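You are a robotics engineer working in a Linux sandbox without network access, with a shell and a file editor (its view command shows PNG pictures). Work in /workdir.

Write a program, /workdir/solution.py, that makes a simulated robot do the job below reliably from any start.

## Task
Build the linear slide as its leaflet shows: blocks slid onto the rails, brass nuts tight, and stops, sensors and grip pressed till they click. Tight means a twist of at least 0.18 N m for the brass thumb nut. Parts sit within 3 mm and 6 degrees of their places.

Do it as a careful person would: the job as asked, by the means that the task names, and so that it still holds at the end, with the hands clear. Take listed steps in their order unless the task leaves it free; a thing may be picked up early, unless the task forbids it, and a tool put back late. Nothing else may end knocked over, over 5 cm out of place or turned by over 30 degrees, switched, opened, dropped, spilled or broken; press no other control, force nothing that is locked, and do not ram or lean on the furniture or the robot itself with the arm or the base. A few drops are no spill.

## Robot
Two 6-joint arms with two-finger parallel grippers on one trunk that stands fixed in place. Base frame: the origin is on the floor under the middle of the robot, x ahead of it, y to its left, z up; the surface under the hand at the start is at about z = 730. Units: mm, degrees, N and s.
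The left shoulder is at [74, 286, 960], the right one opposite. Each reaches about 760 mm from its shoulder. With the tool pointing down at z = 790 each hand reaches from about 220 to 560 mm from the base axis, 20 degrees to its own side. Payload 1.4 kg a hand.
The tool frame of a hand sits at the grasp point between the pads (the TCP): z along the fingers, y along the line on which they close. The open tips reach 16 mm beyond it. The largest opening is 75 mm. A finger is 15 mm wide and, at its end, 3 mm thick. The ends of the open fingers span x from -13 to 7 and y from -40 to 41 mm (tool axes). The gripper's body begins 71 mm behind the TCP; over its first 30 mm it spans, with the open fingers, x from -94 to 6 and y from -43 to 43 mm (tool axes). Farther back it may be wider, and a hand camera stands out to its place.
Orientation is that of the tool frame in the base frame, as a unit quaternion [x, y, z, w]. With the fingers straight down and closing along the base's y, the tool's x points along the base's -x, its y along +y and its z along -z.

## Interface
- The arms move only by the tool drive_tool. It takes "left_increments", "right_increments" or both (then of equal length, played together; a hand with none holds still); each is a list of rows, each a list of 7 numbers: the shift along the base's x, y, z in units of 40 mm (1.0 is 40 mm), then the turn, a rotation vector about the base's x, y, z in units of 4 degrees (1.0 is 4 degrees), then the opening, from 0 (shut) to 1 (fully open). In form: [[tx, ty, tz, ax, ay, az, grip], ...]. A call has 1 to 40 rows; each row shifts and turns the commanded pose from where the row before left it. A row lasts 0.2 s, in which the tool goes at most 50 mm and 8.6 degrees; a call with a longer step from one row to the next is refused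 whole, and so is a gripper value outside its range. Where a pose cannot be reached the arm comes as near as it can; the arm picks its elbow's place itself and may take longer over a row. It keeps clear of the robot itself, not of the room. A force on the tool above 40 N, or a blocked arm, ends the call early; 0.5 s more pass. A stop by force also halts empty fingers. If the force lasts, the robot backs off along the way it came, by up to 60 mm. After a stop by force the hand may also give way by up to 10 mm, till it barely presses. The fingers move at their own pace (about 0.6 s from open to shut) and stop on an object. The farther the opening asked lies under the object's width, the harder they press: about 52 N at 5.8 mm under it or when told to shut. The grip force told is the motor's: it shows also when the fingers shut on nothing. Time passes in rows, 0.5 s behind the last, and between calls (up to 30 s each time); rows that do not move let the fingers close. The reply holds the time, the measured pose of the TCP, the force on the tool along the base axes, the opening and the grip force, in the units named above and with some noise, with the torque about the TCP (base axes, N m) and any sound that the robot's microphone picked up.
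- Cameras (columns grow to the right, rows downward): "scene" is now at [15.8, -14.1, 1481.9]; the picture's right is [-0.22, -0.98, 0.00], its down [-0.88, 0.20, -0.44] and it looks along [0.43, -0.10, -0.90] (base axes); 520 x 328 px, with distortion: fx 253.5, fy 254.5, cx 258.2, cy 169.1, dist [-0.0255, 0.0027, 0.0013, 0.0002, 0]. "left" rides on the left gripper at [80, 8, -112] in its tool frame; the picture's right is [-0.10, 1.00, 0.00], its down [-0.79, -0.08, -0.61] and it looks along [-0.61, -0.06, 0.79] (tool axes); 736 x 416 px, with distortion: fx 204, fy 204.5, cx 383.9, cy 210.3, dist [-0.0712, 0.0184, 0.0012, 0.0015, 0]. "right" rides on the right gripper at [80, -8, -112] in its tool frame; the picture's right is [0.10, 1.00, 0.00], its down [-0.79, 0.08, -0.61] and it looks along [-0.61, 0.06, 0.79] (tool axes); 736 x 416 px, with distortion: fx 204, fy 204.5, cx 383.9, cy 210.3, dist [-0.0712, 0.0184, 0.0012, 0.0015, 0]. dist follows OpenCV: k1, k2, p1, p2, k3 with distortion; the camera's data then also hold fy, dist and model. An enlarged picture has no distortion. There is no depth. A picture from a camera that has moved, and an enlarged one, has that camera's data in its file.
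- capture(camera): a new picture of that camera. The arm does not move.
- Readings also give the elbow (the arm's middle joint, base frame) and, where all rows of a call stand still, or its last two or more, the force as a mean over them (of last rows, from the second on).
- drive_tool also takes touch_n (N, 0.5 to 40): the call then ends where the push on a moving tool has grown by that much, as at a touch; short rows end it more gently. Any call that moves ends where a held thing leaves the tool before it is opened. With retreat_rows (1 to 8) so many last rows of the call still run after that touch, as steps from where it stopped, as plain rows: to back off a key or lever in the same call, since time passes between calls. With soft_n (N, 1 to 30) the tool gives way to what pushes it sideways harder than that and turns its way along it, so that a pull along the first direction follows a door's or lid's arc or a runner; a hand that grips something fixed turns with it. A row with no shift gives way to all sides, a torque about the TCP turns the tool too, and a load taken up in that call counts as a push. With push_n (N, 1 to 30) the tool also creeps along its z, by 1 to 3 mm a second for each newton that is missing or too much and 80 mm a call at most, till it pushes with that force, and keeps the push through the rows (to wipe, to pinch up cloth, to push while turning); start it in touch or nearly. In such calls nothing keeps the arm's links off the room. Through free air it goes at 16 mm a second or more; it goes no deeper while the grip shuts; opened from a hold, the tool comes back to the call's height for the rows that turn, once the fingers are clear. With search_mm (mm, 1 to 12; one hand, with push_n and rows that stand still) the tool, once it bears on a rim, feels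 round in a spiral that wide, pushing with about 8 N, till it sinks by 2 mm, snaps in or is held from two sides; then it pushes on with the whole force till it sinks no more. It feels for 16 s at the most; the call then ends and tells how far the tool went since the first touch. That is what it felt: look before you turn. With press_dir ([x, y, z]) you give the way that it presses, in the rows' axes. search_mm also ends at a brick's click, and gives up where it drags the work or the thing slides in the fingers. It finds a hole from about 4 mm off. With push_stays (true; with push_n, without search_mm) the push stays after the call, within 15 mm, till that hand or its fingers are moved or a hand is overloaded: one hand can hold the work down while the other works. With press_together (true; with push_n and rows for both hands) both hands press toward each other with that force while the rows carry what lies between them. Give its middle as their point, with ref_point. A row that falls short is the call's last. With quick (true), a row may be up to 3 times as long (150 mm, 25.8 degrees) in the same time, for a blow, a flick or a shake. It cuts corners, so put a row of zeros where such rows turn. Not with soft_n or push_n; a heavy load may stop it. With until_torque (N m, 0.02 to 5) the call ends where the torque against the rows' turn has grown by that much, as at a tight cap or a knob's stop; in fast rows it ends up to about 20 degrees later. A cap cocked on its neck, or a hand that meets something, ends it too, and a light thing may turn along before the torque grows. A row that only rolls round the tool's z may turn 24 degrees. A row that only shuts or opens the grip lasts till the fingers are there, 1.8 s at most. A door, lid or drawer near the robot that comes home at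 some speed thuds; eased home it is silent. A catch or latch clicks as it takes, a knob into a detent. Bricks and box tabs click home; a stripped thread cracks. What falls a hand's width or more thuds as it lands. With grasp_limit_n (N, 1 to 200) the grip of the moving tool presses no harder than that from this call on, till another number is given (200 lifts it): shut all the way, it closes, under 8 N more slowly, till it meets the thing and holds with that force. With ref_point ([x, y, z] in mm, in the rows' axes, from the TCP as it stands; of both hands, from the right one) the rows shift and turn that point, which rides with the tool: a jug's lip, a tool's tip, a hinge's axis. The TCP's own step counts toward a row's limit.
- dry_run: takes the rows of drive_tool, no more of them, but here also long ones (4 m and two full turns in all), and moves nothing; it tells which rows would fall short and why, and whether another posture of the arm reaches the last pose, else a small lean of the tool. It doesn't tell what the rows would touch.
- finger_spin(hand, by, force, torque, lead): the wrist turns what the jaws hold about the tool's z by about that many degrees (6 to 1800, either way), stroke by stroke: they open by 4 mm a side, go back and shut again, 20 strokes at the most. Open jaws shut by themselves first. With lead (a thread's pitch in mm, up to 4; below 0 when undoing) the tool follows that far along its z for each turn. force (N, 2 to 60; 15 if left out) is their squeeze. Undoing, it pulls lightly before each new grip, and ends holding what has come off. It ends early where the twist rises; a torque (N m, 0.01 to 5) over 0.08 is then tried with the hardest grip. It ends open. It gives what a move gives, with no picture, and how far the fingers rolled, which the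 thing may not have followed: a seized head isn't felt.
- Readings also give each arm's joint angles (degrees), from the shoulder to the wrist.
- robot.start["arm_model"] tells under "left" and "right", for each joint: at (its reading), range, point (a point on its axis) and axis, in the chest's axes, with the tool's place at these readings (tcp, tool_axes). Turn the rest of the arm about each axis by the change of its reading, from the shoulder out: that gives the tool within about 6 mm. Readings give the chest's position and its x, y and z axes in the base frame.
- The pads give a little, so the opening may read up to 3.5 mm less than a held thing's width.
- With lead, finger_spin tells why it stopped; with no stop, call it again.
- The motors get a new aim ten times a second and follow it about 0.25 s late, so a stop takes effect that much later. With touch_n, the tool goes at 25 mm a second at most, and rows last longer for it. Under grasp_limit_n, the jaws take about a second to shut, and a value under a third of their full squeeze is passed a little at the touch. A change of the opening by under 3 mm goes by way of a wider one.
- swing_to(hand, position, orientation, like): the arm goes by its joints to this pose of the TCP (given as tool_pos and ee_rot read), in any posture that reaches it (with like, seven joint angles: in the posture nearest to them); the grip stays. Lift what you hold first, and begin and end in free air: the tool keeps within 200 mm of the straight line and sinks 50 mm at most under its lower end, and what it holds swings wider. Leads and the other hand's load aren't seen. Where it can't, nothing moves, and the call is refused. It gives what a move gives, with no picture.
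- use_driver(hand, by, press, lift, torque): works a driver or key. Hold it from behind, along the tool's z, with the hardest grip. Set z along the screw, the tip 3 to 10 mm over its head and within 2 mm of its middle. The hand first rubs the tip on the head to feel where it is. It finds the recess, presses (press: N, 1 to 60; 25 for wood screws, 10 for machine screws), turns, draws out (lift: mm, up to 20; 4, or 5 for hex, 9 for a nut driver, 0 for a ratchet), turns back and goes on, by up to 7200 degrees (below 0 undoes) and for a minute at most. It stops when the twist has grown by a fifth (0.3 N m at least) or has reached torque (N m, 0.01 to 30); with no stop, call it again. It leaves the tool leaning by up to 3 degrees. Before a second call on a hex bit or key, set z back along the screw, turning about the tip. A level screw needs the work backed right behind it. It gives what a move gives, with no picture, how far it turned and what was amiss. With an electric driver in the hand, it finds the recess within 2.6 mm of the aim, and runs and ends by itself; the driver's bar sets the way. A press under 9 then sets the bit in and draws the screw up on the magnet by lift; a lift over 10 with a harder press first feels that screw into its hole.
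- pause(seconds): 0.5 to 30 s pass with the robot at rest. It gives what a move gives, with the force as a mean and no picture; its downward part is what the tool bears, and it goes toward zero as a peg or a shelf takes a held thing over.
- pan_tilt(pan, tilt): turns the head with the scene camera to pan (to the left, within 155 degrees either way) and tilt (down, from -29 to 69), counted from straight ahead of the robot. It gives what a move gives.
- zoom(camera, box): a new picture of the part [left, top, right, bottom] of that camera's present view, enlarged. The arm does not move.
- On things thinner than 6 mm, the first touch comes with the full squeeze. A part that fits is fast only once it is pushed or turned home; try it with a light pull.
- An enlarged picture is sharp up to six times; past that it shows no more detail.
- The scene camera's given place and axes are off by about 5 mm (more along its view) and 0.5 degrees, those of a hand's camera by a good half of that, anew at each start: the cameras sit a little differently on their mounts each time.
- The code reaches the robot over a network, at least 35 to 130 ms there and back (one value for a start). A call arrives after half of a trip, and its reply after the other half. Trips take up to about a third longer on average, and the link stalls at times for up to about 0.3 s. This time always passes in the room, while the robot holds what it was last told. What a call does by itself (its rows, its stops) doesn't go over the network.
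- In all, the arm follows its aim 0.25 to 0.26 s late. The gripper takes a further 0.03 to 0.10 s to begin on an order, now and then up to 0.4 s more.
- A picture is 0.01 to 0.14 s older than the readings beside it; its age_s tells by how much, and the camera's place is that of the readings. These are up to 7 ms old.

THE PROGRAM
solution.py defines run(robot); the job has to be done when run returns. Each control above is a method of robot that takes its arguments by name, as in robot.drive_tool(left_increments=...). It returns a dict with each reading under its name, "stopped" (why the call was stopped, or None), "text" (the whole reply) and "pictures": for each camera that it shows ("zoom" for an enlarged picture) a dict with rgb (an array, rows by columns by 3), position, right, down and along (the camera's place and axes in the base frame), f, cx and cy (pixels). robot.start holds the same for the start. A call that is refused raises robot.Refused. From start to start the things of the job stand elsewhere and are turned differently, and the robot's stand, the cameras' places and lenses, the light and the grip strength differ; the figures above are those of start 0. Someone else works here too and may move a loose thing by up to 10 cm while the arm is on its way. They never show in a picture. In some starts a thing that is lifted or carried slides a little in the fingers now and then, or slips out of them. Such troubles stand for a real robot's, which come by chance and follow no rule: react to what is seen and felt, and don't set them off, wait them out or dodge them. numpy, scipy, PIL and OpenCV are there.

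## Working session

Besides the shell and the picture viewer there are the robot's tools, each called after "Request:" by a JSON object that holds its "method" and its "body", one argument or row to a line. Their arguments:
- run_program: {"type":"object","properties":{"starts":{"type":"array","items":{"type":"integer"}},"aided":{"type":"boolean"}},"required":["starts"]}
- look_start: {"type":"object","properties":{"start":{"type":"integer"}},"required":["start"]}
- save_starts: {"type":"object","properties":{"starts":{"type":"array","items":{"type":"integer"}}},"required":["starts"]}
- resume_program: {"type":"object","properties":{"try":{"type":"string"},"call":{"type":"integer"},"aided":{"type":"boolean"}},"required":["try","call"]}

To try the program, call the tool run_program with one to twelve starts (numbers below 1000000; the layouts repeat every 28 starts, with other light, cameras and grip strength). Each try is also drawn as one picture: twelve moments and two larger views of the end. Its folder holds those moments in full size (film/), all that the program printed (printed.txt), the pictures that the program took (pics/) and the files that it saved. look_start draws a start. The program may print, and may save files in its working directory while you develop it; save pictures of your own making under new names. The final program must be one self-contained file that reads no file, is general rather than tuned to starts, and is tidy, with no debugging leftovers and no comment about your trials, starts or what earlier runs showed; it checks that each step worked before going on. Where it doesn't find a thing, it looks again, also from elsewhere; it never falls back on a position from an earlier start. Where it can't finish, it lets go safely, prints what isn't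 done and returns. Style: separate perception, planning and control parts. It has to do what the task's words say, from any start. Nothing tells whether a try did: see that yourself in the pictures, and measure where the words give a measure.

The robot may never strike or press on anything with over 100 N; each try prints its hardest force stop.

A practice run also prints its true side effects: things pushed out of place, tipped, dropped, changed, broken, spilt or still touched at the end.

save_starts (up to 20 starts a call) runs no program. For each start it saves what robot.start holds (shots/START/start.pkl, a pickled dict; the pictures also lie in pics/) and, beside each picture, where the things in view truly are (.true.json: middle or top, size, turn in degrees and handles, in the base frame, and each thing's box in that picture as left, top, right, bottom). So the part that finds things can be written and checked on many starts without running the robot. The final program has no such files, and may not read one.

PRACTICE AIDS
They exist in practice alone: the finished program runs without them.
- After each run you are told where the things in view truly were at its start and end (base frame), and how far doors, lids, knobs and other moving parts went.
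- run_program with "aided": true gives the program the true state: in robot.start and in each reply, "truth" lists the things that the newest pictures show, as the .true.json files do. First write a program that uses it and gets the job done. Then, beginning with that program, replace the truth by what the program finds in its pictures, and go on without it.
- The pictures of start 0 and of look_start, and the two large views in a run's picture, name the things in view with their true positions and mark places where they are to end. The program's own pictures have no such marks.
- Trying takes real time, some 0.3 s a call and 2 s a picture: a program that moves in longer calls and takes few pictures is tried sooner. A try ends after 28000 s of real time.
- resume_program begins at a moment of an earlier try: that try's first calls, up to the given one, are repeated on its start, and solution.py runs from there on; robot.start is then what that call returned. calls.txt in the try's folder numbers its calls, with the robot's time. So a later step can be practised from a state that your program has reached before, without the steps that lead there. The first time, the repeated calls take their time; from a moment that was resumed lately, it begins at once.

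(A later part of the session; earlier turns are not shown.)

```bash
cd /workdir && cat src/p4_find.py
```

```text
# ---------------------------------------------------------------------------------------------------
# Perception: finding things
# ---------------------------------------------------------------------------------------------------

MAT_RGB = np.array([92.0, 108.0, 95.0])
ROBOT = Kind("robot", 1, None, 1, Shape().bulk(rectangle(320, 890, 790), rectangle(320, 890, 845)),
             [box(300, 876, 795, 840)] + [drum(49, 840, 1000, 60, a * 300) for a in SIGNS])


class Thing(Body):
    """A thing in the room. A part is fitted once it sits in its place in the slide."""

    def __init__(self, kind, at, score=1.0):
        super().__init__(kind.shape, at)
        self.kind, self.score, self.fitted = kind, score, False

    @property
    def middle(self):
        return apply(self.pose, self.kind.middle)

    @property
    def top(self):
        return apply(self.pose, self.shape.corners)[:, 2].max()

    def gaps(self, tools, balls):
        """For each pose of a tool the least distance of its balls from the thing."""
        return (self.distance(apply_all(tools, balls[:, :3])) - balls[:, 3]).min(1)

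    def distance(self, points):
        """Signed distance of points from the thing."""
        local = apply(inv(self.pose), points)
        nearest = np.inf
        for volume in self.kind.volumes:
            beyond = np.abs(local - volume[:3]) - volume[3:6]
            x, y, z = beyond[..., 0], beyond[..., 1], beyond[..., 2]
            flat = np.hypot(np.maximum(x, 0), np.maximum(y, 0)) + np.minimum(np.maximum(x, y), 0) - volume[6]
            nearest = np.minimum(nearest, np.hypot(np.maximum(flat, 0), np.maximum(z, 0))
                                 + np.minimum(np.maximum(flat, z), 0))
        return nearest


class World:
    """What is known of the room."""

    def __init__(self):
        self.robot = Thing(ROBOT, np.eye(4))
        self.bed = self.holder = self.leaflet = self.outline = None
        self.parts = []

    def things(self, without=None):
        return [t for t in (self.bed, self.holder, self.leaflet, *self.parts) if t is not None and t is not without]

    def loose(self, kind=None):
        return [part for part in self.parts if not part.fitted and kind in (None, part.kind)]

    def fitted(self, kind=None):
        return [part for part in self.parts if part.fitted and kind in (None, part.kind)]

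    def carriage(self):
        return [part for part in self.fitted() if part.kind in (BLOCK, TABLE, NUT, GRIP)]

    def along(self, part):
        """A part's place along the bed."""
        return apply(inv(self.bed.pose), part.middle)[0]

    def run_along(self, part, x):
        """Notes that a block, or the table with its carriage, has been slid to a place along the bed."""
        by = self.bed.pose[:3, 0] * (x - self.along(part))
        for moved in self.carriage() if part.kind is TABLE else [part]:
            moved.pose = shifted(moved.pose, by)

    def missing(self, kind):
        return kind.count - sum(thing.kind is kind for thing in self.things())

    def on_mat(self, point):
        """How far a point lies within the mat's outline."""
        return cv2.pointPolygonTest(self.outline, (float(point[0]), float(point[1])), True)

    def ground(self, point):
        """The height of the firm, flat surface at a place."""
        level = MAT_Z
        for thing in (self.bed, self.holder, *self.fitted(TABLE)):
            if thing is not None and thing.distance(np.r_[point[:2], thing.middle[2]]) < 0:
                level = max(level, thing.middle[2] + thing.kind.volumes[0][5])
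        return level


def settled(part, world):
    """The resting pose into which a part that was let go will have tipped."""
    up, rests = part.pose[2, :3], []
    for rest in part.kind.rests:
        spins = [math.atan2(up[1], up[0]) - math.atan2(rest[2, 1], rest[2, 0])] if not part.kind.folds else (0, math.pi)
        rests += [rot_z(spin) @ rest[2, :3] for spin in spins]
    below = part.pose[:3, :3] @ max(rests, key=lambda rest: rest @ up)
    at = turned(part.pose, unit(np.cross(below, UP)) * math.acos(min(below[2], 1)), part.middle)
    return raised(at, world.ground(part.middle) - apply(at, part.shape.corners)[:, 2].min())


def stitch(wide, tiles, box_, zoom):
    """One large view of a box of a wide view, from enlarged tiles of it."""
    size = (int((box_[2] - box_[0]) * zoom), int((box_[3] - box_[1]) * zoom))
    focal, centre = wide.focal[0] * zoom, (wide.centre - box_[:2]) * zoom
    grid = np.stack(np.meshgrid(np.arange(size[0]), np.arange(size[1])), -1).astype(np.float32)
    rays = np.dstack([(grid - centre) / focal, np.ones(size[::-1])]) * 1000
    coarse = cv2.remap(wide.rgb, wide.pixels(rays).astype(np.float32), None, cv2.INTER_LINEAR).astype(np.float32)
    total, weight = coarse * 1e-3, np.full(size[::-1], 1e-3, np.float32)
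    to_rays = np.linalg.inv([[focal, 0, centre[0]], [0, focal, centre[1]], [0, 0, 1]])
    for tile in tiles:
        lens = np.array([[tile.focal[0], 0, tile.centre[0]], [0, tile.focal[1], tile.centre[1]], [0, 0, 1]])
        warp = lens @ tile.told[:3, :3].T @ wide.told[:3, :3] @ to_rays
        ramps = [np.minimum(np.arange(n), np.arange(n)[::-1]).clip(1, 20) - 1.0 for n in (tile.height, tile.width)]
        image, share = (cv2.warpPerspective(a.astype(np.float32), warp, size, flags=mode | cv2.WARP_INVERSE_MAP)
                        for a, mode in ((tile.rgb, cv2.INTER_CUBIC), (np.outer(*ramps), cv2.INTER_LINEAR)))
        if np.any(share > 0):
            total += image * share[..., None] * np.median(coarse[share > 0] / (image[share > 0] + 0.5))
            weight += share
    right, down, along, position = wide.told[:3].T
    return View({"rgb": np.clip(total / weight[..., None], 0, 255), "f": focal, "cx": centre[0], "cy": centre[1],
                 "right": right, "down": down, "along": along, "position": position})


def colour_masks(view):
    """Classes of colour, judged against the green mat so that light and colour cast do not matter."""
    image = cv2.GaussianBlur(view.rgb.astype(np.float32), (0, 0), 0.8) + 2
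    r, g, b = np.moveaxis(image, 2, 0)
    greenish = (g > 1.08 * r) & (g > 1.04 * b) & (g < 1.4 * r) & (g > 55)
    if greenish.mean() > 0.02:
        r, g, b = np.moveaxis(image * (MAT_RGB / np.median(image[greenish], 0)).astype(np.float32), 2, 0)
    level = (r + g + b) / MAT_RGB.sum()
    return {"red": (r > 1.55 * g) & (r > 1.55 * b) & (g < 1.45 * b),
            "yellow": (g > 1.45 * b) & (r > 0.95 * g) & (r < 1.55 * g) & (g - b > 1.2 * (r - g)),
            "wood": (r > 1.17 * g) & (r < 1.6 * g) & (g > 1.2 * b) & (g - b < 1.6 * (r - g)),
            "blue": (b > 1.6 * r) & (b > 1.3 * g),
            "green": (g > 1.45 * r) & (g > 1.35 * b),
            "light": (r > 1.25 * MAT_RGB[0]) & (g < 1.11 * r) & (r < 1.12 * b),
            "white": r > 1.75 * MAT_RGB[0],
            "dark": (level < 0.72) & (g < 1.06 * b) & (b < 1.45 * r) & (r < 1.3 * g) | (level < 0.4),
            "mat": (g > 1.08 * r) & (g > 1.06 * b) & (g < 1.45 * r) & (level > 0.5)}


def blobs(mask, least):
    """The pixels of each patch of a mask with at least so many of them, the largest first."""
    _, labels, stats, _ = cv2.connectedComponentsWithStats(mask.astype(np.uint8), connectivity=4)
    for i in np.argsort(-stats[1:, 4]) + 1:
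        x, y, w, h, area = stats[i]
        if area >= least:
            yield np.argwhere(labels[y:y + h, x:x + w] == i)[:, ::-1] + (x, y)


def fill(image, pixels, value):
    hull = cv2.convexHull(np.round(np.clip(pixels, -3000, 5000) * 16).astype(np.int32))
    cv2.fillConvexPoly(image, hull, value, shift=4)


def silhouette(view, body):
    image = np.zeros((view.height, view.width), np.uint8)
    for corners, _ in body.shape.patches:
        fill(image, view.project(apply(body.pose, corners)), 1)
    return cv2.dilate(image, np.ones((5, 5))) > 0


def coarse_spots(view):
    """The points of the mat's plane, or points far off, at every sixth pixel."""
    grid = np.stack(np.meshgrid(np.arange(0, view.width, 6), np.arange(0, view.height, 6)), -1) + 2.5
    rays, eye = unit(view.rays(grid)), view.pose[:3, 3]
    return (eye + rays * (MAT_Z - eye[2]) / np.minimum(rays[:, 2:], -0.03)).reshape(*grid.shape[:2], 3)


def hidden_by(view, bodies):
    """Where bodies, which may reach behind the camera, hide the mat."""
    spots = coarse_spots(view)
    hidden = np.zeros(spots.shape[:2], np.uint8)
    for body in bodies:
        back = inv(body.pose)
        hidden |= body.shape.hides(apply(back, view.pose[:3, 3]), apply(back, spots.reshape(-1, 3)),
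                                   body.blur).reshape(hidden.shape)
    return cv2.resize(hidden * 255, None, fx=6, fy=6)[:view.height, :view.width] > 0


def mat_outline(view):
    """The mat's outline on the floor plan, from the large green patches of a view."""
    mask = cv2.morphologyEx(colour_masks(view)["mat"].astype(np.uint8), cv2.MORPH_OPEN, np.ones((5, 5)))
    found = list(blobs(mask, 0.08 * max(mask.sum(), 2000)))
    if not found:
        return None
    spots = view.on_level(np.vstack(found)[::7], MAT_Z)[:, :2]
    under_robot = spots[spots[:, 0] < 215] - (70, 0)
    return cv2.convexHull(np.vstack([spots, under_robot]).astype(np.float32))


def over_mat(view, world, margin):
    """Where a view looks at the mat, at least a margin inside of its outline."""
    spots = coarse_spots(view)
    inside = np.array([[world.on_mat(spot) for spot in row] for row in spots], np.float32)
    return cv2.resize(inside, None, fx=6, fy=6)[:view.height, :view.width] > margin


def find_leaflet(view, world):
    """The leaflet's board, by the line on which the largest white patch over the mat stands."""
    over, masks = over_mat(view, world, 5), colour_masks(view)
    pale = (view.rgb[..., 2] > 1.3 * np.median(view.rgb[masks["mat"]][:, 2])) & ~masks["mat"]
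    for pixels in blobs(pale & over, 0.04 * over.sum()):
        spots = view.on_level(pixels[::3], MAT_Z)[:, :2]
        spots = spots[np.argsort(spots[:, 0])]
        foot = spots[np.unique(np.round(spots[:, 1] / 4), return_index=True)[1]]
        lines = [(a, unit(b - a)) for a, b in zip(foot, foot[25:])]
        near = [np.abs((foot - a) @ (d[1], -d[0])) < 3 for a, d in lines]
        if near and max(n.sum() for n in near) > 45:
            foot = foot[max(near, key=np.sum)]
            along, width = foot[0] - foot[-1], norm(foot[0] - foot[-1]) + 12
            shape = Shape().bulk(rectangle(width, 10, 0, y=2), rectangle(width, 10, 290, y=95))
            kind = Kind("leaflet", 1, None, 1, shape, [box(width, 200, 0, 90, y=100), box(width, 180, 90, 290, y=110)])
            return Thing(kind, flat_pose(*(foot[0] + foot[-1]) / 2, MAT_Z, math.atan2(along[1], along[0])))
    return None


class Finder:
    """Explains the coloured patches of a view by things that rest on the mat or on the bed."""

    def __init__(self, view, world, known, screens=()):
        self.view, self.world, self.masks = view, world, colour_masks(view)
        self.masks["light"] &= self.masks["white"] | over_mat(view, world, 0)
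        self.others = [body for body in (world.robot, world.leaflet, *screens) if body is not None]
        self.unknown = hidden_by(view, self.others)
        for mask in self.masks.values():
            mask &= ~self.unknown
        for thing in known:
            if thing is not world.leaflet and thing.in_view(view):
                self._account_for(thing)

    def _account_for(self, thing):
        covered = silhouette(self.view, thing)
        for colour in (thing.kind.colour, "light", "dark")[:1 if thing.kind is BED else 3]:
            self.masks[colour] &= ~covered
        if thing.kind.size < 100:
            self.unknown |= covered
        self.others.append(thing)

    def find(self, wanted):
        """The best things of each kind, up to the numbers wanted."""
        found = []
        for colour in dict.fromkeys(kind.colour for kind, count in wanted.items() if count > 0):
            kinds = [kind for kind in wanted if kind.colour == colour]
            for pixels in itertools.islice(blobs(self.masks[colour], 20), 25):
                for _ in range(4):
                    pixels = pixels[self.masks[colour][pixels[:, 1], pixels[:, 0]]]
                    thing = self._explain(pixels, kinds) if len(pixels) >= 20 else None
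                    if thing is None:
                        break
                    found.append(thing)
                    self._account_for(thing)
        found.sort(key=lambda thing: -thing.score)
        return [thing for kind, count in wanted.items() for thing in [t for t in found if t.kind is kind][:count]]

    def _explain(self, pixels, kinds):
        view = self.view
        pixel = pixels[np.argmin(np.sum((pixels - pixels.mean(0)) ** 2, 1))]
        spot = view.on_level([pixel], MAT_Z + 20)[0]
        if self.world.on_mat(spot) < -45:
            return None
        area = len(pixels) / view.scale_at(spot) ** 2
        things = []
        for kind in kinds:
            if not 1.2 * kind.size < area < 3 * kind.size ** 2:
                continue
            for rest in kind.rests:
                guesses = []
                for yaw in self._yaws(kind, rest, pixels):
                    at = self._placed(kind, rest, yaw, pixel)
                    score, _, shift = self._match(kind, at, 0.55)
                    guesses.append((score, self._placed(kind, rest, yaw, pixel + shift)))
                guesses.sort(key=lambda guess: -guess[0])
                things += [Thing(kind, at, score) for score, at in guesses[:2] if score > 0.3]
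        floor = max([thing.score for thing in things], default=0) - 0.25
        things = [self._refined(thing) for thing in things if thing.score > floor]
        best = max(things, key=lambda thing: thing.score, default=None)
        return best if best is not None and best.score > 0.66 and self.world.on_mat(best.middle) > -30 else None

    def _yaws(self, kind, rest, pixels):
        upright = abs(rest[2, 2]) > 0.99
        if upright and kind.folds == 0:
            return [0.0]
        period = 360 // kind.folds if upright else 360
        if kind.size < 100:
            return np.arange(0, period, 20) * DEG
        spots = self.view.on_level(cv2.convexHull(pixels.astype(np.int32)), MAT_Z + 12)[:, :2]
        return (cv2.minAreaRect(spots.astype(np.float32))[2] + np.arange(0, period, 90)) * DEG

    def _placed(self, kind, rest, yaw, pixel):
        """The resting pose whose middle shows at a pixel."""
        height, level = apply(rest, kind.middle)[2], MAT_Z
        if kind.size < 180:
            for rise in (47.0, BED_TOP):
                spot = self.view.on_level([pixel], MAT_Z + rise + height)[0]
                if abs(self.world.ground(spot) - MAT_Z - rise) < 6:
                    level = self.world.ground(spot)
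                    break
        if kind is STOP and rest[2, 2] > 0.9 and self.world.holder is not None:
            hanging = MAT_Z + HOLDER_TOP - PIN_LENGTH
            if self.world.holder.distance(self.view.on_level([pixel], hanging + height)[0] - 15 * UP) < 11:
                level = hanging
        spot = self.view.on_level([pixel], level + height)[0]
        return flat_pose(spot[0], spot[1], level, yaw) @ rest

    def _match(self, kind, at, reach):
        """Agreement of a kind's colour pattern with the view, its share in sight, and its best shift in pixels."""
        view, middle = self.view, apply(at, kind.middle)
        size = kind.size * view.scale_at(middle)
        shrink = min(1.5, (50 if kind.size < 100 else 130) / size)
        half, pad = int(0.75 * size * shrink) + 5, int(reach * size * shrink)
        centre, to_camera = view.project(middle), inv(view.pose) @ at
        patches = [(apply(to_camera, corners), tint) for corners, tint in kind.shape.patches]
        paint = np.zeros((2 * half + 1,) * 2, np.uint8)
        for local, tint in sorted(patches, key=lambda patch: (patch[1] != 0, -norm(patch[0].mean(0)))):
            fill(paint, (view.pixels(local) - centre) * shrink + half, tint + 2)
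        sure = cv2.erode((paint == 3).astype(np.float32), np.ones((3, 3)))
        ring = cv2.dilate((paint > 0).astype(np.float32), np.ones((7, 7))) * (paint == 0)
        other = cv2.erode((paint == 1).astype(np.float32), np.ones((2, 2)))
        pattern = (sure / (sure.sum() + 1) - 0.6 * ring / (ring.sum() + 1) - 0.4 * other / (other.sum() + 25))
        window = np.array([[shrink, 0, half + pad - centre[0] * shrink], [0, shrink, half + pad - centre[1] * shrink]])
        x, y = np.clip(centre - (half + pad) / shrink - 2, 0, (view.width - 2, view.height - 2)).astype(int)
        crop = np.s_[y:y + int(2 * (half + pad) / shrink) + 6, x:x + int(2 * (half + pad) / shrink) + 6]
        window[:, 2] += (x * shrink, y * shrink)
        signs = np.where(self.masks[kind.colour][crop], 1, self.unknown[crop] - 1.0).astype(np.float32)
        signs = cv2.warpAffine(signs, window, (2 * (half + pad) + 1,) * 2)
        _, score, _, (x, y) = cv2.minMaxLoc(cv2.matchTemplate(signs, pattern, cv2.TM_CCORR))
        known = signs[y:y + len(paint), x:x + len(paint)] != 0
        weight = max(np.abs(pattern)[known].sum(), 0.6 * np.abs(pattern).sum())
        return score / weight, sure[known].sum() / (sure.sum() + 1), np.array([x - pad, y - pad]) / shrink

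    def _refined(self, guess):
        kind, upright = guess.kind, tilt_of(guess.pose) < 0.1
        cov = slack((1.5 + kind.size / 60,) * 2 + (0,), (0, 0, 9 if kind.size < 100 else 2))
        fit = locate(self.view, [guess], self.others, guess.middle, cov)
        at = fit.motion @ guess.pose
        agreement, share, _ = self._match(kind, at, 0)
        doubt = 0 if upright else {STOP: 0.0, GRIP: 0.2}.get(kind, 0.06)
        return Thing(kind, at, (agreement + fit.support) / 2 - doubt - max(0.65 - share, 0))


def bar_reads_forward(view, at):
    """Above 0 if the scale bar's figures, its darkest marks, lie on the side of its -y."""
    across = np.arange(-5.5, 5.6, 0.5)
    grid = np.stack(np.meshgrid(np.arange(-52, 52, 0.5), across, [14.0]), -1)[:, :, 0]
    face = cv2.remap(view.rgb, view.project(apply(at, grid)).astype(np.float32), None, cv2.INTER_LINEAR).mean(2)
    darkness = np.percentile(face, 90, axis=1) - np.percentile(face, 15, axis=1)
    return -float(darkness @ np.sign(across) / (darkness.sum() + 1e-6))


def read_layout(view, world):
    """Finds the bed, the leaflet and the holder, and corrects the view's pose so that the bed lies flat."""
    world.leaflet = find_leaflet(view, world)
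    beds = Finder(view, world, world.things()).find({BED: 1})
    if not beds:
        return False
    ways = [Thing(BED, beds[0].pose @ pose(R=rot_z(yaw))) for yaw in (0, math.pi)]
    fits = [locate(view, [bed], [], bed.middle, slack((4, 3, 7), (0.5, 0.5, 1))) for bed in ways]
    bed, fit = max(zip(ways, fits), key=lambda pair: pair[1].support)
    seen = fit.motion @ bed.pose
    world.bed = Thing(BED, flat_pose(seen[0, 3], seen[1, 3], MAT_Z, yaw_of(seen)))
    view.pose = world.bed.pose @ inv(seen) @ view.pose
    world.leaflet = find_leaflet(view, world)
    world.holder = next(iter(Finder(view, world, world.things()).find({HOLDER: 1})), None)
    return True
```

```bash
cd /workdir && cat src/p5_arm.py src/p6_eyes.py
```

```text
# ---------------------------------------------------------------------------------------------------
# Control: one soft arm
# ---------------------------------------------------------------------------------------------------

class Trouble(Exception):
    """A step did not go as planned."""


class Slipped(Trouble):
    """The part has left the fingers."""


class Misplaced(Trouble):
    """A part is not where it should be."""


def required(result, task):
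    if not result:
        raise Trouble(f"could not {task}")
    return result


class Calibration:
    """A Kalman filter that learns from pictures where the tool truly is for given joint readings."""

    OFFSET, BACKLASH, SAG, TOOL, BASE = np.s_[0:6], np.s_[6:12], np.s_[12:15], np.s_[15:21], np.s_[21:27]
    PLAY, DRIFT, PASSING = np.s_[27:33], np.s_[33:36], np.s_[27:36]
    SPREAD = np.r_[np.r_[1.2, 1.6, 2, 3, 2.5, 3, [0.07] * 6, 0.6, 0.6, 0.8] * DEG, [0.8] * 3, [0.4 * DEG] * 3,
                   6, 6, 1.5, np.r_[0.15, 0.15, 0.6, 0.12, 0.05, 0.05, 0.15, 0.15, 0.15] * DEG, [0.6] * 3]

    def __init__(self, kinematics):
        self.kinematics = kinematics
        self.state, self.cov = np.zeros(36), np.diag(self.SPREAD ** 2)
        self.state[self.BACKLASH] = -np.array([0.18, 0.06, 0.02, 0.08, 0.05, 0.06]) * DEG
        self.side = np.zeros(6)

    def _loads(self, q):
        T, points, axes = self.kinematics.chain(q)
        return np.cross(axes[1:4], apply(T, (-44, 0, -100)) - points[1:4])[:, 2] / (-450, -280, -140)

    def _bent(self, q):
        x = self.state
        bent = q + x[self.OFFSET] + x[self.BACKLASH] * self.side + x[self.PLAY]
        bent[1:4] += x[self.SAG] * self._loads(q)
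        return bent

    def pose(self, q):
        x = self.state
        T = self.kinematics.forward(self._bent(q)) @ nudged(np.eye(4), x[self.TOOL])
        return shifted(nudged(np.eye(4), x[self.BASE]) @ T, x[self.DRIFT])

    def jacobian(self, q, at=(0, 0, 0)):
        return self.kinematics.jacobian(self._bent(q), at)

    def unplaced(self, T):
        """Poses as the bare kinematics have them, without the errors at their two ends."""
        x = self.state
        return inv(nudged(np.eye(4), x[self.BASE])) @ shifted(T, -x[self.DRIFT]) @ inv(nudged(np.eye(4), x[self.TOOL]))

    def rough_joints(self, T):
        q = self.kinematics.inverse(self.unplaced(T))[0] - self.state[self.OFFSET]
        q[..., 1:4] -= self.state[self.SAG] * self._loads(q.reshape(-1, 6).mean(0))
        return q

    def joints(self, T):
        """The readings at which the tool truly has a pose."""
        q = self.rough_joints(T)
        return q + self.kinematics.inverse(self.unplaced(T))[0] - self._bent(q)

    def moved(self, by):
        self.side = np.clip(self.side + by / (0.2 * DEG), -1, 1)
        kept = np.ones(36)
        kept[self.PASSING] = 0.98 * math.exp(-norm(by) / (20 * DEG))
        self.state = self.state * kept
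        self.cov = self.cov * np.outer(kept, kept) + np.diag((1 - kept ** 2) * self.SPREAD ** 2)

    def rates(self, q, point):
        """The twist about a point that each state gives to the tool."""
        T = self.pose(q)
        J = self.jacobian(q, apply(inv(T), point))

        def lever(origin):
            return np.block([[np.eye(3), np.cross(np.eye(3), point - origin).T], [np.zeros((3, 3)), np.eye(3)]])

        return np.hstack([J, J * self.side, J[:, 1:4] * self._loads(q), lever(T[:3, 3]) @ np.kron(np.eye(2), T[:3, :3]),
                          lever(np.zeros(3)), J, np.eye(6)[:, :3]])

    def learn(self, rates, expected, twist, left):
        """Takes in a measured twist whose covariance has shrunk from expected to left."""
        gain = self.cov @ rates.T @ np.linalg.inv(expected)
        self.state = self.state + gain @ twist
        self.cov = self.cov - gain @ (expected - left) @ gain.T
        self.cov = (self.cov + self.cov.T) / 2


class Arm:
    """Moves an arm joint by joint. A joint stays put until its aim leads it by enough to overcome its friction."""

    STIFFNESS = np.array([80, 80, 80, 10, 10, 10]) * 1000.0
    LEAST_STEP = np.array([0.1, 0.12, 0.15, 0.03, 0.04, 0.1]) * DEG
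    LEADS = np.array([[-0.45, -1.9, -1.05, -0.95, -0.75, -0.85], [0.45, 1.35, 1.05, 0.95, 0.75, 0.85]]) * DEG

    def __init__(self, robot, hand):
        self.robot, self.hand, self.side = robot, hand, 1 if hand == "left" else -1
        self.kinematics = Kinematics(hand)
        self.calibration = Calibration(self.kinematics)
        self.leads = self.LEADS.copy()
        self.opening = self.width = robot.start[hand + "_gripper_width"]
        self.q = self._joints_in(robot.start)
        self.command = self.kinematics.forward(self.q)
        self.lens = View(robot.start["pictures"][hand])
        self.told_mount = inv(self.command) @ self.lens.told
        self.mount = self.told_mount.copy()
        self.held = self.in_hand = None
        self.aim, self.clicked = self.q, False

    @property
    def pose(self):
        return self.calibration.pose(self.q)

    def _joints_in(self, reply):
        """The joint readings, made finer by the reading of the tool's pose."""
        q = self.kinematics.from_readings(reply[self.hand + "_joint angles"])
        read = pose(reply[self.hand + "_tool_pos"], quat_matrix(reply[self.hand + "_ee_rot"]))
        weights = 1 / np.r_[[0.1] * 3, [0.05 * DEG] * 3, [0.03 * DEG] * 6]
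        rates = np.vstack([self.kinematics.jacobian(q), np.eye(6)]) * weights[:, None]
        misses = np.r_[twist_between(self.kinematics.forward(q), read), np.zeros(6)] * weights
        return q + np.linalg.lstsq(rates, misses, rcond=None)[0]

    def arrive(self, q):
        self.calibration.moved(q - self.q)
        self.q = q
        self.carry_along()

    def carry_along(self):
        if self.held is not None:
            self.held.pose = self.pose @ self.in_hand

    def bracing(self, q, force=(0, 0, 0)):
        """How far the aims must lead for the pinch to give a force and to bear its load."""
        torques = self.kinematics.jacobian(q, PINCH)[:3].T @ force
        if self.held is not None:
            middle = apply(self.in_hand, self.held.kind.middle)
            torques = torques + self.kinematics.jacobian(q, middle)[2] * self.held.kind.weight
        return torques / self.STIFFNESS

    def lead(self, ways):
        """The lead for joints that go up (1), go down (-1) or rest (0)."""
        return self.leads.mean(0) + np.asarray(ways) * (self.leads[1] - self.leads[0]) / 2

    def resting_aim(self):
        return self.q + self.lead(0) + self.bracing(self.q)

    def play(self, aims, openings=None, **options):
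        """Sends joint aims, one to a row, as rows of tool increments."""
        rows = []
        for aim, self.opening in zip(aims, np.broadcast_to(self.opening if openings is None else openings, len(aims))):
            goal = self.kinematics.forward(aim)
            step = twist_between(self.command, goal)
            count = math.ceil(max(norm(step[:3]) / 49, norm(step[3:]) / (8.5 * DEG), 1))
            row = np.r_[step[:3] / 40 / count, step[3:] / (4 * DEG) / count, min(self.opening / FULL_OPENING, 1)]
            rows += [row.tolist()] * count
            self.aim, self.command = aim, goal
        for first in range(0, len(rows), 40):
            reply = self.robot.drive_tool(**{self.hand + "_increments": rows[first:first + 40]}, **options)
            self.arrive(self._joints_in(reply))
            self.width = reply[self.hand + "_gripper_width"]
            sounds = reply["text"].partition("heard:")[2].partition("\n")[0]
            self.clicked = (self.clicked or "snap" in sounds or "click" in sounds) and "pop" not in sounds
            sounds and note("HEARD", sounds)  # dev
            if reply["stopped"] or "is now the measured" in reply["text"]:
                self.aim, self.command = self.q, self.kinematics.forward(self.q)
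            if self.held is not None and self.width < 1.5:
                raise Slipped(f"the {self.held.kind.name} slipped out of the fingers")
            if reply["stopped"]:
                raise Trouble(f"the {self.hand} arm was stopped: {reply['stopped']}")

    def timed(self, path, pace):
        """Points of a joint path, at most pace mm apart and closer near its ends."""
        poses = [self.kinematics.forward(q) for q in path]
        steps = np.array([twist_between(a, b) for a, b in zip(poses, poses[1:])])
        lengths = np.maximum(np.linalg.norm(steps[:, :3], axis=1) / pace,
                             np.linalg.norm(steps[:, 3:], axis=1) / (min(pace / 2, 7.5) * DEG))
        marks = np.r_[0, np.cumsum(lengths + 1e-9)]
        shares = [0.6, 0.2] if marks[-1] < 0.8 else [0.45] + [1.0] * math.ceil(marks[-1] - 1.2) + [0.55, 0.2]
        at = np.cumsum(shares) / sum(shares) * marks[-1]
        return np.column_stack([np.interp(at, marks, column) for column in np.transpose(path)])

    def follow(self, path, pace=12.0, opening=None, free=True, force=(0, 0, 0)):
        """Goes along a joint path, and in free air learns from where it ends how much lead each joint needs."""
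        start = self.q
        path = np.vstack([start, path])
        idle = np.abs(path - start).max(0) < self.LEAST_STEP
        path[:, idle] = start[idle]
        ways, run, aims, last = np.zeros(6), np.zeros(6), [], start
        for q in self.timed(path, pace):
            step, last = q - last, q
            ways = np.where(np.abs(step) > np.where(ways == 0, 0, 0.03 * DEG), np.sign(step), ways)
            run = np.where(run * ways < 0, 0, run) + step
            aims.append(q + self.lead(ways) + self.bracing(q, force))
        self.arrive(last - run)
        self.play(aims + aims[-1:], opening)
        note("follow", self.hand[0], "run", run / DEG, "miss", (last - self.q) / DEG, "lead", self.lead(ways) / DEG, "q", self.q / DEG, pace, free, self.held and self.held.kind.name, level=1)  # dev
        if free:
            miss = np.clip(last - self.q, -0.8 * DEG, 0.8 * DEG)
            for row, way in enumerate(SIGNS):
                self.leads[row] += np.where(ways == way, 0.25, 0.08 * np.abs(ways)) * miss * (1 if pace < 20 else 0.5)
            self.leads = np.clip(self.leads, self.LEADS - 0.6 * DEG, self.LEADS + 0.6 * DEG)

    def trim(self, step, loaded=False):
        """A small step of some joints. One that has stuck gets more lead; if loaded, the others keep up their push."""
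        rest = self.aim if loaded else self.resting_aim()
        fresh = self.q + self.lead(np.sign(step)) + self.bracing(self.q)
        kept = np.where(step > 0, np.maximum(fresh, self.aim), np.minimum(fresh, self.aim))
        aim, goal = np.where(np.abs(step) < self.LEAST_STEP, rest, kept + step), self.q + step
        self.play([aim - step / 4, aim, aim])
        note("trim", self.hand[0], step / DEG, (goal - self.q) / DEG, (kept - fresh) / DEG, level=1)  # dev

    def line(self, goal, start=None):
        """The joint path along a straight line."""
        start = self.pose if start is None else start
        count = int(apart(start, goal) / 8) + 1
        return [self.calibration.joints(between(start, goal, (i + 1) / count)) for i in range(count)]

    def glide(self, goal, **manner):
        self.follow(self.line(goal), **manner)

    def wrist_step(self, miss, at, along, yaw_matters):
        """The wrist's turn that removes a miss of a tool point, as far as it lies across a direction."""
        across = np.eye(3) - np.outer(along, along)
        weights = np.zeros((6, 6))
        weights[:3, :3] = across / 0.15
        weights[3:, 3:] = np.diag([1 / 1.5, 1 / 1.5, 1 / (0.15 if yaw_matters else 1.0)]) / DEG
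        J = self.calibration.jacobian(self.q, at)
        return np.r_[0, 0, 0, np.linalg.lstsq(weights @ J[:, 3:], weights @ miss, rcond=None)[0]]

    def sinking_way(self, at):
        """The direction in which a tool point sinks when only the shoulder turns."""
        return unit(self.calibration.jacobian(self.q, at)[:3, 1])

    def shoulder_step(self, depth):
        """The turn of the shoulder alone that lowers the pinch by a depth."""
        return np.eye(6)[1] * -depth / self.calibration.jacobian(self.q, PINCH)[2, 1]

    def dip(self, depth):
        """Lowers the tool along the sinking way, on which no other joint can jerk it aside."""
        self.follow([self.q + self.shoulder_step(depth)], pace=4.0, free=False)

    def press(self, force, wiggle=0.0):
        """Builds up a downward force, holds it while the wrist may wiggle, and takes it off again."""
        rest = self.resting_aim()
        full = self.q + self.lead((0, 1, 0, 0, 0, 0)) + self.bracing(self.q, -UP * force)
        ramp = [rest + share * (full - rest) for share in np.linspace(0, 1, int(force / 5) + 3)[1:]]
        swirl = [full + np.r_[0, 0, 0, math.cos(a), math.sin(a), 0] * wiggle for a in np.arange(0, 12.6, 1.05) if wiggle]
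        self.play(ramp + swirl + [full] * 2)
        note("  force", force, self.robot.last[self.hand + "_contact_force"], (full - self.q) / DEG, apply(self.pose, PINCH))  # dev
        self.play([(full + self.resting_aim()) / 2, self.resting_aim()])

    def set_fingers(self, opening, **options):
        self.play([self.resting_aim()] * 3, [self.opening, opening, opening], **options)

    def settle(self, goal, across, height, free=True):
        """Brings the pinch to a goal, first with the whole arm and then with the wrist, which moves more finely."""
        for _ in range(5):
            miss = twist_between(self.pose @ pose(PINCH), goal @ pose(PINCH))
            if abs(miss[2]) > height or norm(miss[:2]) > 6 or norm(miss[3:]) > 4 * DEG:
                self.glide(goal, free=free)
            elif norm(miss[:2]) > across or abs(miss[5]) > 1.5 * DEG:
                self.trim(self.wrist_step(miss, PINCH, UP, True), loaded=not free)
            else:
                break
        note(" settle", twist_between(self.pose @ pose(PINCH), goal @ pose(PINCH))[:3], _)  # dev


# ---------------------------------------------------------------------------------------------------
# Perception: taking pictures and keeping the world up to date
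# ---------------------------------------------------------------------------------------------------

def zoom_box(lens, centre, zoom):
    half = np.array([lens.width, lens.height]) / zoom / 2
    centre = np.clip(centre, half, (lens.width, lens.height) - half)
    return [int(v) for v in (*(centre - half), *(centre + half))]


class Eyes:
    def __init__(self, robot, world):
        self.robot, self.world = robot, world

    def _picture(self, camera, box_=None):
        if box_ is None:
            return View(self.robot.capture(camera=camera)["pictures"][camera])
        return View(self.robot.zoom(camera=camera, box=box_)["pictures"]["zoom"])

    def overview(self, pan=0.0, tilt=58.0, zoom=3.8):
        """A sharp view of the whole mat from the head, or None if there is no mat in sight."""
        world = self.world
        self.robot.pan_tilt(pan=pan, tilt=tilt)
        wide = self._picture("scene")
        if world.bed is None:
            world.outline = mat_outline(wide)
        if world.outline is None:
            return None
        pixels = wide.project(np.c_[world.outline[:, 0], np.full(len(world.outline), MAT_Z)])
        size = np.array([wide.width, wide.height])
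        low, high = np.maximum(pixels.min(0) - (14, 0), 0), np.minimum(pixels.max(0) + (14, 4), size)
        half = size / zoom / 2
        centres = [np.linspace(a + h, b - h, max(math.ceil((b - a - 5) / (2 * h - 5)), 1))
                   for a, b, h in zip(low, high, half)]
        tiles = [self._picture("scene", zoom_box(wide, centre, zoom)) for centre in itertools.product(*centres)]
        return stitch(wide, tiles, np.r_[low, high], zoom)

    def survey(self, pan=0.0, tilt=58.0):
        """Finds the loose parts anew from the head. Those that the robot hides are taken to be where they were."""
        world, view = self.world, self.overview(pan, tilt)
        if view is None or (world.bed is None and not read_layout(view, world)):
            return
        fixed = [world.bed, *world.fitted()]
        fit = locate(view, fixed[:1], fixed[1:], world.bed.middle, slack(6, (0.4, 0.4, 1)))
        if fit.good():
            view.pose = inv(fit.motion) @ view.pose
        hidden = [part for part in world.loose() if part.middle[0] < 235]
        world.parts = world.fitted()
        world.parts += Finder(view, world, world.things()).find({kind: world.missing(kind) for kind in PART_KINDS})
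        for part in hidden:
            if world.missing(part.kind) and all(norm(p.middle - part.middle) > 20 for p in world.loose(part.kind)):
                world.parts.append(part)
        self._read_bar(view)
        dump("survey", view, world)  # dev

    def _read_bar(self, view):
        for bar in self.world.loose(BAR):
            if view.inside(view.project(bar.middle)) and bar_reads_forward(view, bar.pose) < 0:
                bar.pose = bar.pose @ pose(R=rot_z(math.pi))

    def look(self, arm, at=None, span=None):
        """A view from a hand: the whole picture, or one that is span mm high at a point."""
        box_ = None
        if at is not None:
            lens = arm.lens
            lens.pose = arm.pose @ arm.mount
            box_ = zoom_box(lens, lens.project(at), np.clip(lens.height / (span * lens.scale_at(at)), 1.3, 5))
        view = self._picture(arm.hand, box_)
        arm.arrive(arm.q + np.linalg.solve(arm.kinematics.jacobian(arm.q), twist_between(
            arm.kinematics.forward(arm.q), view.told @ inv(arm.told_mount))))
        view.pose = arm.pose @ arm.mount
        return view

    def _around(self, arm, things):
        others = [thing for thing in self.world.things() if thing not in things]
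        return [Body(gripper_shape(round(arm.width)), arm.pose, 1.5), self.world.robot, *others]

    def find_fingers(self, arm):
        """Learns where the camera sits on the hand from how it sees the open fingers."""
        view = self.look(arm, apply(arm.pose, (0, 0, 0)), 75)
        fingers = Body(gripper_shape(round(arm.width, 1)), arm.pose)
        fit = locate(view, [fingers], [], arm.pose[:3, 3], slack((1.5, 1.5, 3.5), 0.2, view.pose))
        note("fingers", arm.hand, fit.support, fit.count, arm.pose[:3, :3].T @ fit.twist[:3])  # dev
        if fit.good(0.5):
            arm.mount = inv(arm.pose) @ inv(fit.motion) @ view.pose
        return fit.good(0.7)

    def observe(self, arm, view, things, own=FIXED, doubt=FIXED, least=0.6):
        """Fits things to a hand's view. The misfit is shared out between the arm, their own slack and a doubt."""
        about = np.mean([thing.middle for thing in things], 0)
        rates = arm.calibration.rates(arm.q, about)
        depth = np.r_[about - view.pose[:3, 3], 0, 0, 0] * 0.15 / max(thing.kind.size for thing in things)
        expected = rates @ arm.calibration.cov @ rates.T + own + doubt + np.outer(depth, depth)
        fit = locate(view, things, self._around(arm, things), about, expected)
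        note("  see", things[0].kind.name, len(things), "%.2f %d" % (fit.support, fit.count), fit.twist[:3], fit.twist[3:] / DEG, "chi %.0f" % (fit.twist @ np.linalg.solve(expected, fit.twist)))  # dev
        dump("see", view, [Thing(t.kind, fit.motion @ t.pose) for t in things], self._around(arm, things)[1:], arm.pose, arm.width)  # dev
        if not fit.good(least) or fit.twist @ np.linalg.solve(expected, fit.twist) > 80:
            return False
        arm.calibration.learn(rates, expected, -fit.twist, fit.cov)
        arm.carry_along()
        view.pose = arm.pose @ arm.mount
        if own is not FIXED:
            twist = own @ np.linalg.solve(expected, fit.twist)
            for thing in things:
                thing.pose = motion_about(about, twist) @ thing.pose
        return True

    def spot(self, arm, part):
        """Takes a close look at a loose part; False if it is not where it was thought to be."""
        view = self.look(arm, part.middle, 70 + part.kind.size / 2)
        upright = abs(part.pose[2, 2]) > 0.99
        turn = (0.1, 0.1, 4 * bool(part.kind.folds)) if upright else (3, 3, 8)
        return self.observe(arm, view, [part], slack((3, 3, 0.15 if upright else 1), turn), least=0.66)

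    def see_slide(self, arm, view):
        """Takes bearings from the bed and what is fixed on it, and then sees where the carriage stands."""
        world = self.world
        carriage = world.carriage()
        fixed = [world.bed] + [part for part in world.fitted() if part not in carriage]
        seen = self.observe(arm, view, fixed, doubt=slack(0.1, 0.03), least=0.55)
        if world.fitted(TABLE):
            return self.observe(arm, view, carriage, slack((4, 0.1, 0.05), 0.02, world.bed.pose), least=0.55) or seen
        return seen

    def see_runners(self, arm, view):
        """As see_slide, and also sees where each block stands while no table joins them."""
        world, seen = self.world, self.see_slide(arm, view)
        for block in world.fitted(BLOCK) if seen and not world.fitted(TABLE) else ():
            at = self.measure(arm, view, block, slack((3, 0.1, 0.1), 0.1, world.bed.pose))
            if at is not None:
                world.run_along(block, apply(inv(world.bed.pose), at[:3, 3])[0])
        return seen

    def see_holder(self, arm, view):
        return self.observe(arm, view, [self.world.holder], slack((3, 3, 0.15), (0.1, 0.1, 1)))

    def measure(self, arm, view, part, cov):
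        """The pose of a part in a view whose own pose is known, or None."""
        fit = locate(view, [part], self._around(arm, [part]), part.middle, cov)
        note("  measure", part.kind.name, "%.2f %d" % (fit.support, fit.count), fit.twist[:3], fit.twist[3:] / DEG)  # dev
        dump("measure", view, [Thing(part.kind, fit.motion @ part.pose)], self._around(arm, [part])[1:], arm.pose, arm.width)  # dev
        return fit.motion @ part.pose if fit.good(0.6, 15) else None

    def orient(self, arm):
        """The first look from a hand, whose pose may be some degrees off."""
        view, world = self.look(arm), self.world
        things = world.things(world.leaflet)
        about = world.bed.middle
        rates = arm.calibration.rates(arm.q, about)
        expected = rates @ arm.calibration.cov @ rates.T
        fits = []
        for roll in (0, -3, 3, -6, 6):
            first = motion_about(view.pose[:3, 3], np.r_[0, 0, 0, view.pose[:3, 2] * roll * DEG])
            fit = locate(view, [thing.moved(first) for thing in things], self._around(arm, things), about, expected)
            fits.append((fit.support, twist_between(pose(about), fit.motion @ first @ pose(about))))
            if fit.support > 0.75:
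                break
        support, twist = max(fits, key=lambda pair: pair[0])
        note("orient", arm.hand, [round(f[0], 2) for f in fits], twist[:3], twist[3:] / DEG)  # dev
        if support < 0.5:
            return False
        arm.calibration.learn(rates, expected, -twist, expected * 0.03)
        view.pose = arm.pose @ arm.mount
        return self.observe(arm, view, things, doubt=slack(2, 0.3), least=0.5)

    def see_held(self, arm, view, loose=1.0):
        """Measures how the held part sits in the fingers."""
        part = arm.held
        about = apply(arm.pose, PINCH)
        cov = slack(np.array([1.5, 0.5, 1.5]) * loose, np.array([0.7, 3, 1.0]) * loose, arm.pose)
        spin = np.r_[0, 0, 0, part.pose[:3, 2]]
        if part.kind.folds == 0:
            cov = cov - 0.99 * np.outer(cov @ spin, cov @ spin) / (spin @ cov @ spin)
        elif part.kind is TABLE or arm.width < 8:
            cov = cov + np.outer(spin, spin) * (3 * DEG) ** 2
        fit = locate(view, [part], self._around(arm, [part]), about, cov)
        note("  held", part.kind.name, "%.2f %d" % (fit.support, fit.count), fit.twist[:3] @ arm.pose[:3, :3], fit.twist[3:] @ arm.pose[:3, :3] / DEG)  # dev
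        dump("held", view, [Thing(part.kind, fit.motion @ part.pose)], self._around(arm, [part])[1:], arm.pose, arm.width)  # dev
        if fit.good(0.62, 15):
            part.pose = fit.motion @ part.pose
            arm.in_hand = inv(arm.pose) @ part.pose
            return True
        return loose < 3 and self.see_held(arm, view, 3.5)

    def search(self, arm, view):
        """Looks in a hand's view for parts that are missing."""
        world = self.world
        finder = Finder(view, world, world.things(), self._around(arm, [])[:1])
        found = finder.find({kind: world.missing(kind) for kind in PART_KINDS})
        world.parts += found
        if any(part.kind is BAR for part in found):
            self._read_bar(view)
        note("search", arm.hand, [brief(t) for t in found])  # dev
        return found
```

```bash
cd /workdir && cat src/p7_plan.py
```

```text
# ---------------------------------------------------------------------------------------------------
# Planning
# ---------------------------------------------------------------------------------------------------

LEANS = np.arange(-180, 180, 5) * DEG
HEADINGS = np.arange(-180, 180, 15) * DEG
REGRASP_COST = 5.0


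def lack(value, liked, least):
    """0 for a value that is at least as large as liked, rising to 1 at the least one allowed, and endless below."""
    return np.where(value < least, np.inf, np.clip((liked - value) / (liked - least), 0, 1) ** 2)


@functools.lru_cache(None)
def grasps_of(kind):
    """A kind's holds from all their sides, and for each the tool's poses in the part's frame at all leans."""
    sides = [(hold, heading * DEG) for hold in kind.holds
             for heading in (range(0, 180, 15) if hold.round_about else
                             range(90 * (hold.axis == "x"), 360 if kind.folds else 180, 180))]
    tools = [[pose(hold.centre, tool_rotation(heading, lean)) @ pose(-PINCH) for lean in LEANS]
             for hold, heading in sides]
    return [hold for hold, _ in sides], np.array(tools)


def alike(kind, at):
    """The poses in which a part looks as it does in the given one."""
    if kind.folds:
        spins = np.arange(kind.folds) * 2 * math.pi / kind.folds
    elif abs(at[2, 2]) > 0.97:
        spins = HEADINGS
    else:
        spins = math.atan2(at[2, 1], at[2, 0]) + np.array([0, math.pi])
    return np.array([at @ pose(R=rot_z(spin)) for spin in spins])


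class Station:
    """A pose at which a part is taken or left, with the cost of each grasp there by arm, side and lean."""

    def __init__(self, planner, kind, at, role, part=None):
        self.role, self.poses = role, alike(kind, at)
        holds, self.grasps = grasps_of(kind)
        things = [*planner.world.things(part), Thing(kind, at)]
        things[-1].fitted = True
        costs = np.full((len(planner.arms), len(holds), len(self.poses), len(LEANS)), np.inf)
        for side, hold in enumerate(holds):
            tools = self.poses[:, None] @ self.grasps[side]
            usable = (tools[..., 2, 2] < -0.42) & (np.abs(tools[..., 2, 1]) < 0.26)
            opening = hold.width + (4 if role == "site" else 8)
            for a, arm in enumerate(planner.arms):
                costs[a, side][usable] = planner.cost(arm, tools[usable], opening, things) + hold.cost / 2
        self.choice, self.taking = costs.argmin(2), costs.min(2)
        self.tips = np.arange(-4, 5) if role == "ground" and kind.size < 65 else np.zeros(1, int)
        tipped = np.array([np.roll(self.taking, -tip, -1) + 0.15 * tip ** 2 for tip in self.tips])
        self.tip, self.leaving = self.tips[tipped.argmin(0)], tipped.min(0)

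    def left_at(self, index):
        """The pose in which a grasp leaves the part; on the ground it may be tipped a little."""
        a, side, lean = index
        level = (lean + self.tip[index]) % len(LEANS)
        return self.poses[self.choice[a, side, level]] @ self.grasps[side, level] @ inv(self.grasps[side, lean])


class Leg:
    """One carry of a part: to its site, to a hole of the holder, or to the ground."""

    def __init__(self, planner, part, start, end, onward):
        costs = start.taking + end.leaving + onward
        index = np.unravel_index(costs.argmin(), costs.shape)
        self.part, self.arm, self.cost, self.role = part, planner.arms[index[0]], costs[index], end.role
        self.hold, self.grasp = grasps_of(part.kind)[0][index[1]], start.grasps[index[1:]]
        self.start, self.end = start.poses[start.choice[index]], end.left_at(index)


class Planner:
    def __init__(self, world, arms):
        self.world, self.arms = world, arms

    def effort(self, arm, tools):
        """How awkward poses are for an arm."""
        offsets, cost = arm.calibration.state[Calibration.OFFSET], 0
        for rise in (40, 0):
            q, spare = arm.kinematics.inverse(arm.calibration.unplaced(raised(tools, rise)))
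            room = arm.kinematics.room(q - offsets) / DEG
            cost = np.maximum(cost, 4 * lack(spare, 35, 3) + 4 * lack(room, 20, 4))
        lever = tools[:, :2, :3] @ (PINCH - (-44, 0, -166))
        return cost + np.sum(lever ** 2, -1) / 90 ** 2 + (q[:, 4] / 1.3) ** 2 + (q[:, 5] / 3) ** 2

    def cost(self, arm, tools, opening, things):
        """How awkward and how cramped poses of a gripper are; endless where they cannot be had."""
        cost, balls, robot = self.effort(arm, tools), gripper_balls(round(opening)), self.world.robot
        cost += 2 * lack((apply_all(tools, balls[:, :3])[..., 2] - balls[:, 3]).min(1) - MAT_Z, 4, 1)
        for thing in (robot, *things):
            near = np.flatnonzero(np.isfinite(cost))
            near = near[thing.gaps(tools[near], COARSE_BALLS) < opening / 2]
            if len(near):
                firm = thing.fitted or thing.kind in (BED, HOLDER)
                cost[near] += 3 * lack(thing.gaps(tools[near], balls), *((4, 0.3) if firm else (12, 1.5)))
            if thing is robot and len(near):
                read = np.array([arm.kinematics.forward(q) for q in arm.calibration.rough_joints(tools[near])])
                cost[near] += 4 * lack(robot.gaps(read, guard_balls(opening)), 16, 2)
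        return cost

    def opening(self, tool, width, part):
        """The opening that leaves most room both to a part of this width and to what is around it."""
        def room(gap):
            balls = gripper_balls(round(width + 2 * gap))
            return gap / 50 + min(gap, *(thing.gaps(tool[None], balls)[0] for thing in things))

        low = apply(tool, TIP)[2] - 1
        things = [self.world.robot] + [thing for thing in self.world.things(part)
                                       if thing.top > low and thing.kind is not BED]
        gaps = (4, 5) if self.world.robot.gaps(tool[None], guard_balls(width))[0] < 30 else (2, 3, 4, 6, 9)
        return min(width + 2 * max(gaps, key=room), FULL_OPENING)

    def free_spots(self, kind):
        """Places on the mat with room around them, spread out, and those that both arms reach well first."""
        world, spots = self.world, []
        grid = np.array([(x, y, MAT_Z + 8) for x in range(260, 600, 20) for y in range(-400, 401, 20)], float)
        room = np.min([thing.distance(grid) for thing in world.things()] + [[world.on_mat(p) + 15 for p in grid]], 0)
        room -= min(kind.size / 2, 70)
        far = np.hypot(grid[:, 0] - 300, grid[:, 1] * 0.7) / 8 - np.minimum(room, 50)
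        for i in np.argsort(far):
            if room[i] > 15 and all(norm(grid[i] - spot) > 110 for spot in spots):
                spots.append(grid[i])
        return spots[:5]

    def stopovers(self, kind):
        """Stations at which a part can be left in order to take it anew."""
        world, stations = self.world, []
        rests = kind.rests[:3]
        if kind is STOP:
            rests = rests[1:]
            for x in HOLDER_HOLES if world.holder is not None else ():
                at = world.holder.pose @ pose((x, 0, HOLDER_TOP - PIN_LENGTH))
                if all(part.distance(apply(at, kind.middle)) > 20 for part in world.loose()):
                    stations.append(Station(self, kind, at, "holder"))
        if kind is not STOP and all(tilt_of(part.pose) < 0.5 for part in world.loose(kind)):
            rests = rests[:1]
        outline = np.c_[kind.shape.edges[::15, :3], np.zeros(len(kind.shape.edges[::15]))]
        for spot, rest in itertools.product(self.free_spots(kind), rests):
            period = 360 if abs(rest[2, 2]) < 0.9 else 360 // kind.folds if kind.folds else 1
            for yaw in range(0, period, 30):
                at = flat_pose(spot[0], spot[1], MAT_Z, yaw * DEG) @ rest
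                if all(thing.gaps(at[None], outline)[0] > 10 for thing in world.things()):
                    stations.append(Station(self, kind, at, "ground"))
        return stations

    def next_leg(self, parts, site):
        """The first carry of the cheapest way to bring one of the parts to a pose, or None."""
        kind = parts[0].kind
        starts = [(part, Station(self, kind, part.pose, "start", part)) for part in parts]
        ends = {Station(self, kind, site, "site", parts[0] if len(parts) == 1 else None): 0.0}

        def cheapest():
            return min((Leg(self, part, start, end, onward) for part, start in starts for end, onward in ends.items()),
                       key=lambda leg: leg.cost)

        if cheapest().cost > REGRASP_COST + 2:
            stopovers = self.stopovers(kind)
            for _ in range(3):
                onward = np.min([end.leaving + cost for end, cost in ends.items()], 0)
                ends.update({station: (station.taking + onward).min() + REGRASP_COST for station in stopovers})
        leg = cheapest()
        return leg if np.isfinite(leg.cost) else None

    def best_pose(self, tools, opening, things, extra=0.0):
        """The cheapest arm and pose, or None. An extra cost may be given for each arm and pose."""
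        costs = np.array([self.cost(arm, tools, opening, things) for arm in self.arms]) + extra
        a, i = np.unravel_index(costs.argmin(), costs.shape)
        return (self.arms[a], tools[i]) if np.isfinite(costs[a, i]) else None

    def pusher(self, part, shift, opening, depths):
        """An arm and a pose with the fingertips behind a part, so deep below its top, from which to push it."""
        way, body = unit(shift), Thing(part.kind, part.pose)
        body.fitted = True
        rear = part.middle + UP * part.kind.volumes[0][5]
        while body.distance(rear - 2 * UP) < 0:
            rear = rear - way / 2
        choices = np.array(list(itertools.product(HEADINGS, LEANS[29:47:2], (6, 9, 13, 18, 24), depths)))
        along = math.atan2(way[1], way[0])
        tools = np.array([pose(rear - way * back - UP * depth, tool_rotation(along + heading, lean)) @ pose(-TIP)
                          for heading, lean, back, depth in choices])
        askew = np.abs(np.sin(choices[:, 0])) * opening / 8 + np.abs(np.sin(2 * choices[:, 0])) / 2
        others = self.world.things(part)
        ends = np.array([self.cost(arm, shifted(tools, shift), opening, others) for arm in self.arms])
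        return self.best_pose(tools, opening, [*others, body], ends + askew + (choices[:, 2] - 3 * choices[:, 3]) / 8)

    def toucher(self, point, opening=0.0, at=TIP, headings=HEADINGS, without=None):
        """An arm and a pose that bring a point of the tool to a point."""
        tools = np.array([pose(point, tool_rotation(heading, lean)) @ pose(-at)
                          for heading in headings for lean in LEANS[30:48]])
        return self.best_pose(tools, opening, self.world.things(without))

    def strokes(self, nut):
        """An arm, a lean, and the widest range of headings through which it can turn a nut."""
        headings, best = np.arange(-210, 211, 10) * DEG, (0, None)
        centre = apply(nut.pose, NUT.holds[0].centre)
        for arm, lean in itertools.product(self.arms, LEANS[37:46]):
            tools = np.array([pose(centre, tool_rotation(heading, lean)) @ pose(-PINCH) for heading in headings])
            cost = self.cost(arm, tools, NUT.holds[0].width + 8, self.world.things(nut))
            for limit in (2, 3.5, 6):
                for usable, run in itertools.groupby(range(len(cost)), lambda i: cost[i] < limit):
                    run = list(run)
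                    worth = usable * (min(len(run), 19) - 1) / (2 + cost[run].max())
                    if worth > best[0]:
                        best = (worth, (arm, lean, headings[run[-1]], headings[run[0]]))
        return best[1]

    def route(self, arm, goal, opening):
        """A joint path that goes up, over everything and down to a goal."""
        world, calibration = self.world, arm.calibration
        opening = max(opening, arm.width)
        balls = gripper_balls(round(opening))
        if arm.held is not None:
            load = apply(arm.in_hand, np.vstack([arm.held.shape.edges[::12, :3], arm.held.shape.corners[::2]]))
            balls = np.vstack([balls, np.c_[load, np.zeros(len(load))]])

        def lifted(T, height):
            return raised(T, max(MAT_Z + height - (apply(T, balls[:, :3])[:, 2] - balls[:, 3]).min(), 0))

        best = (np.inf, None)
        for height, bow in itertools.product((30, 45, 60, 80, 100, 130, 180), (0, 70, -60, 140)):
            cost = height / 40 + abs(bow) / 40
            if cost >= best[0]:
                continue
            first, last = (calibration.joints(lifted(T, height)) for T in (arm.pose, goal))
            shares = np.linspace(0, 1, int(np.abs((last - first) / (1, 1, 1, 2, 2, 3)).max() / (2 * DEG)) + 3)
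            tools = [calibration.pose(first + share * (last - first)) for share in shares]
            inward = [unit((arm.kinematics.base - T[:3, 3]) * (1, 1, 0)) * bow for T in tools]
            tools = np.array([lifted(shifted(T, by * math.sin(share * math.pi)), height)
                              for T, by, share in zip(tools, inward, shares)])
            joints = calibration.rough_joints(tools)
            gaps = [thing.gaps(tools, balls).min() for thing in (world.robot, *world.things(arm.held))]
            gaps.append(world.robot.gaps(np.array([arm.kinematics.forward(q) for q in joints]),
                                         guard_balls(opening)).min() + 8)
            gaps.append(3 * arm.kinematics.room(joints).min() / DEG + 9)
            cost += np.sum(np.clip(18 - np.array(gaps), 0, None) ** 2) / 30
            if cost < best[0]:
                best = (cost, tools)
        tools = best[1]
        note("route", "%.1f" % best[0], "z %.0f" % tools[:, 2, 3].max(), level=int(best[0] < 6))  # dev
        return arm.line(tools[0]) + [calibration.joints(T) for T in tools[1:]] + arm.line(goal, tools[-1])
```

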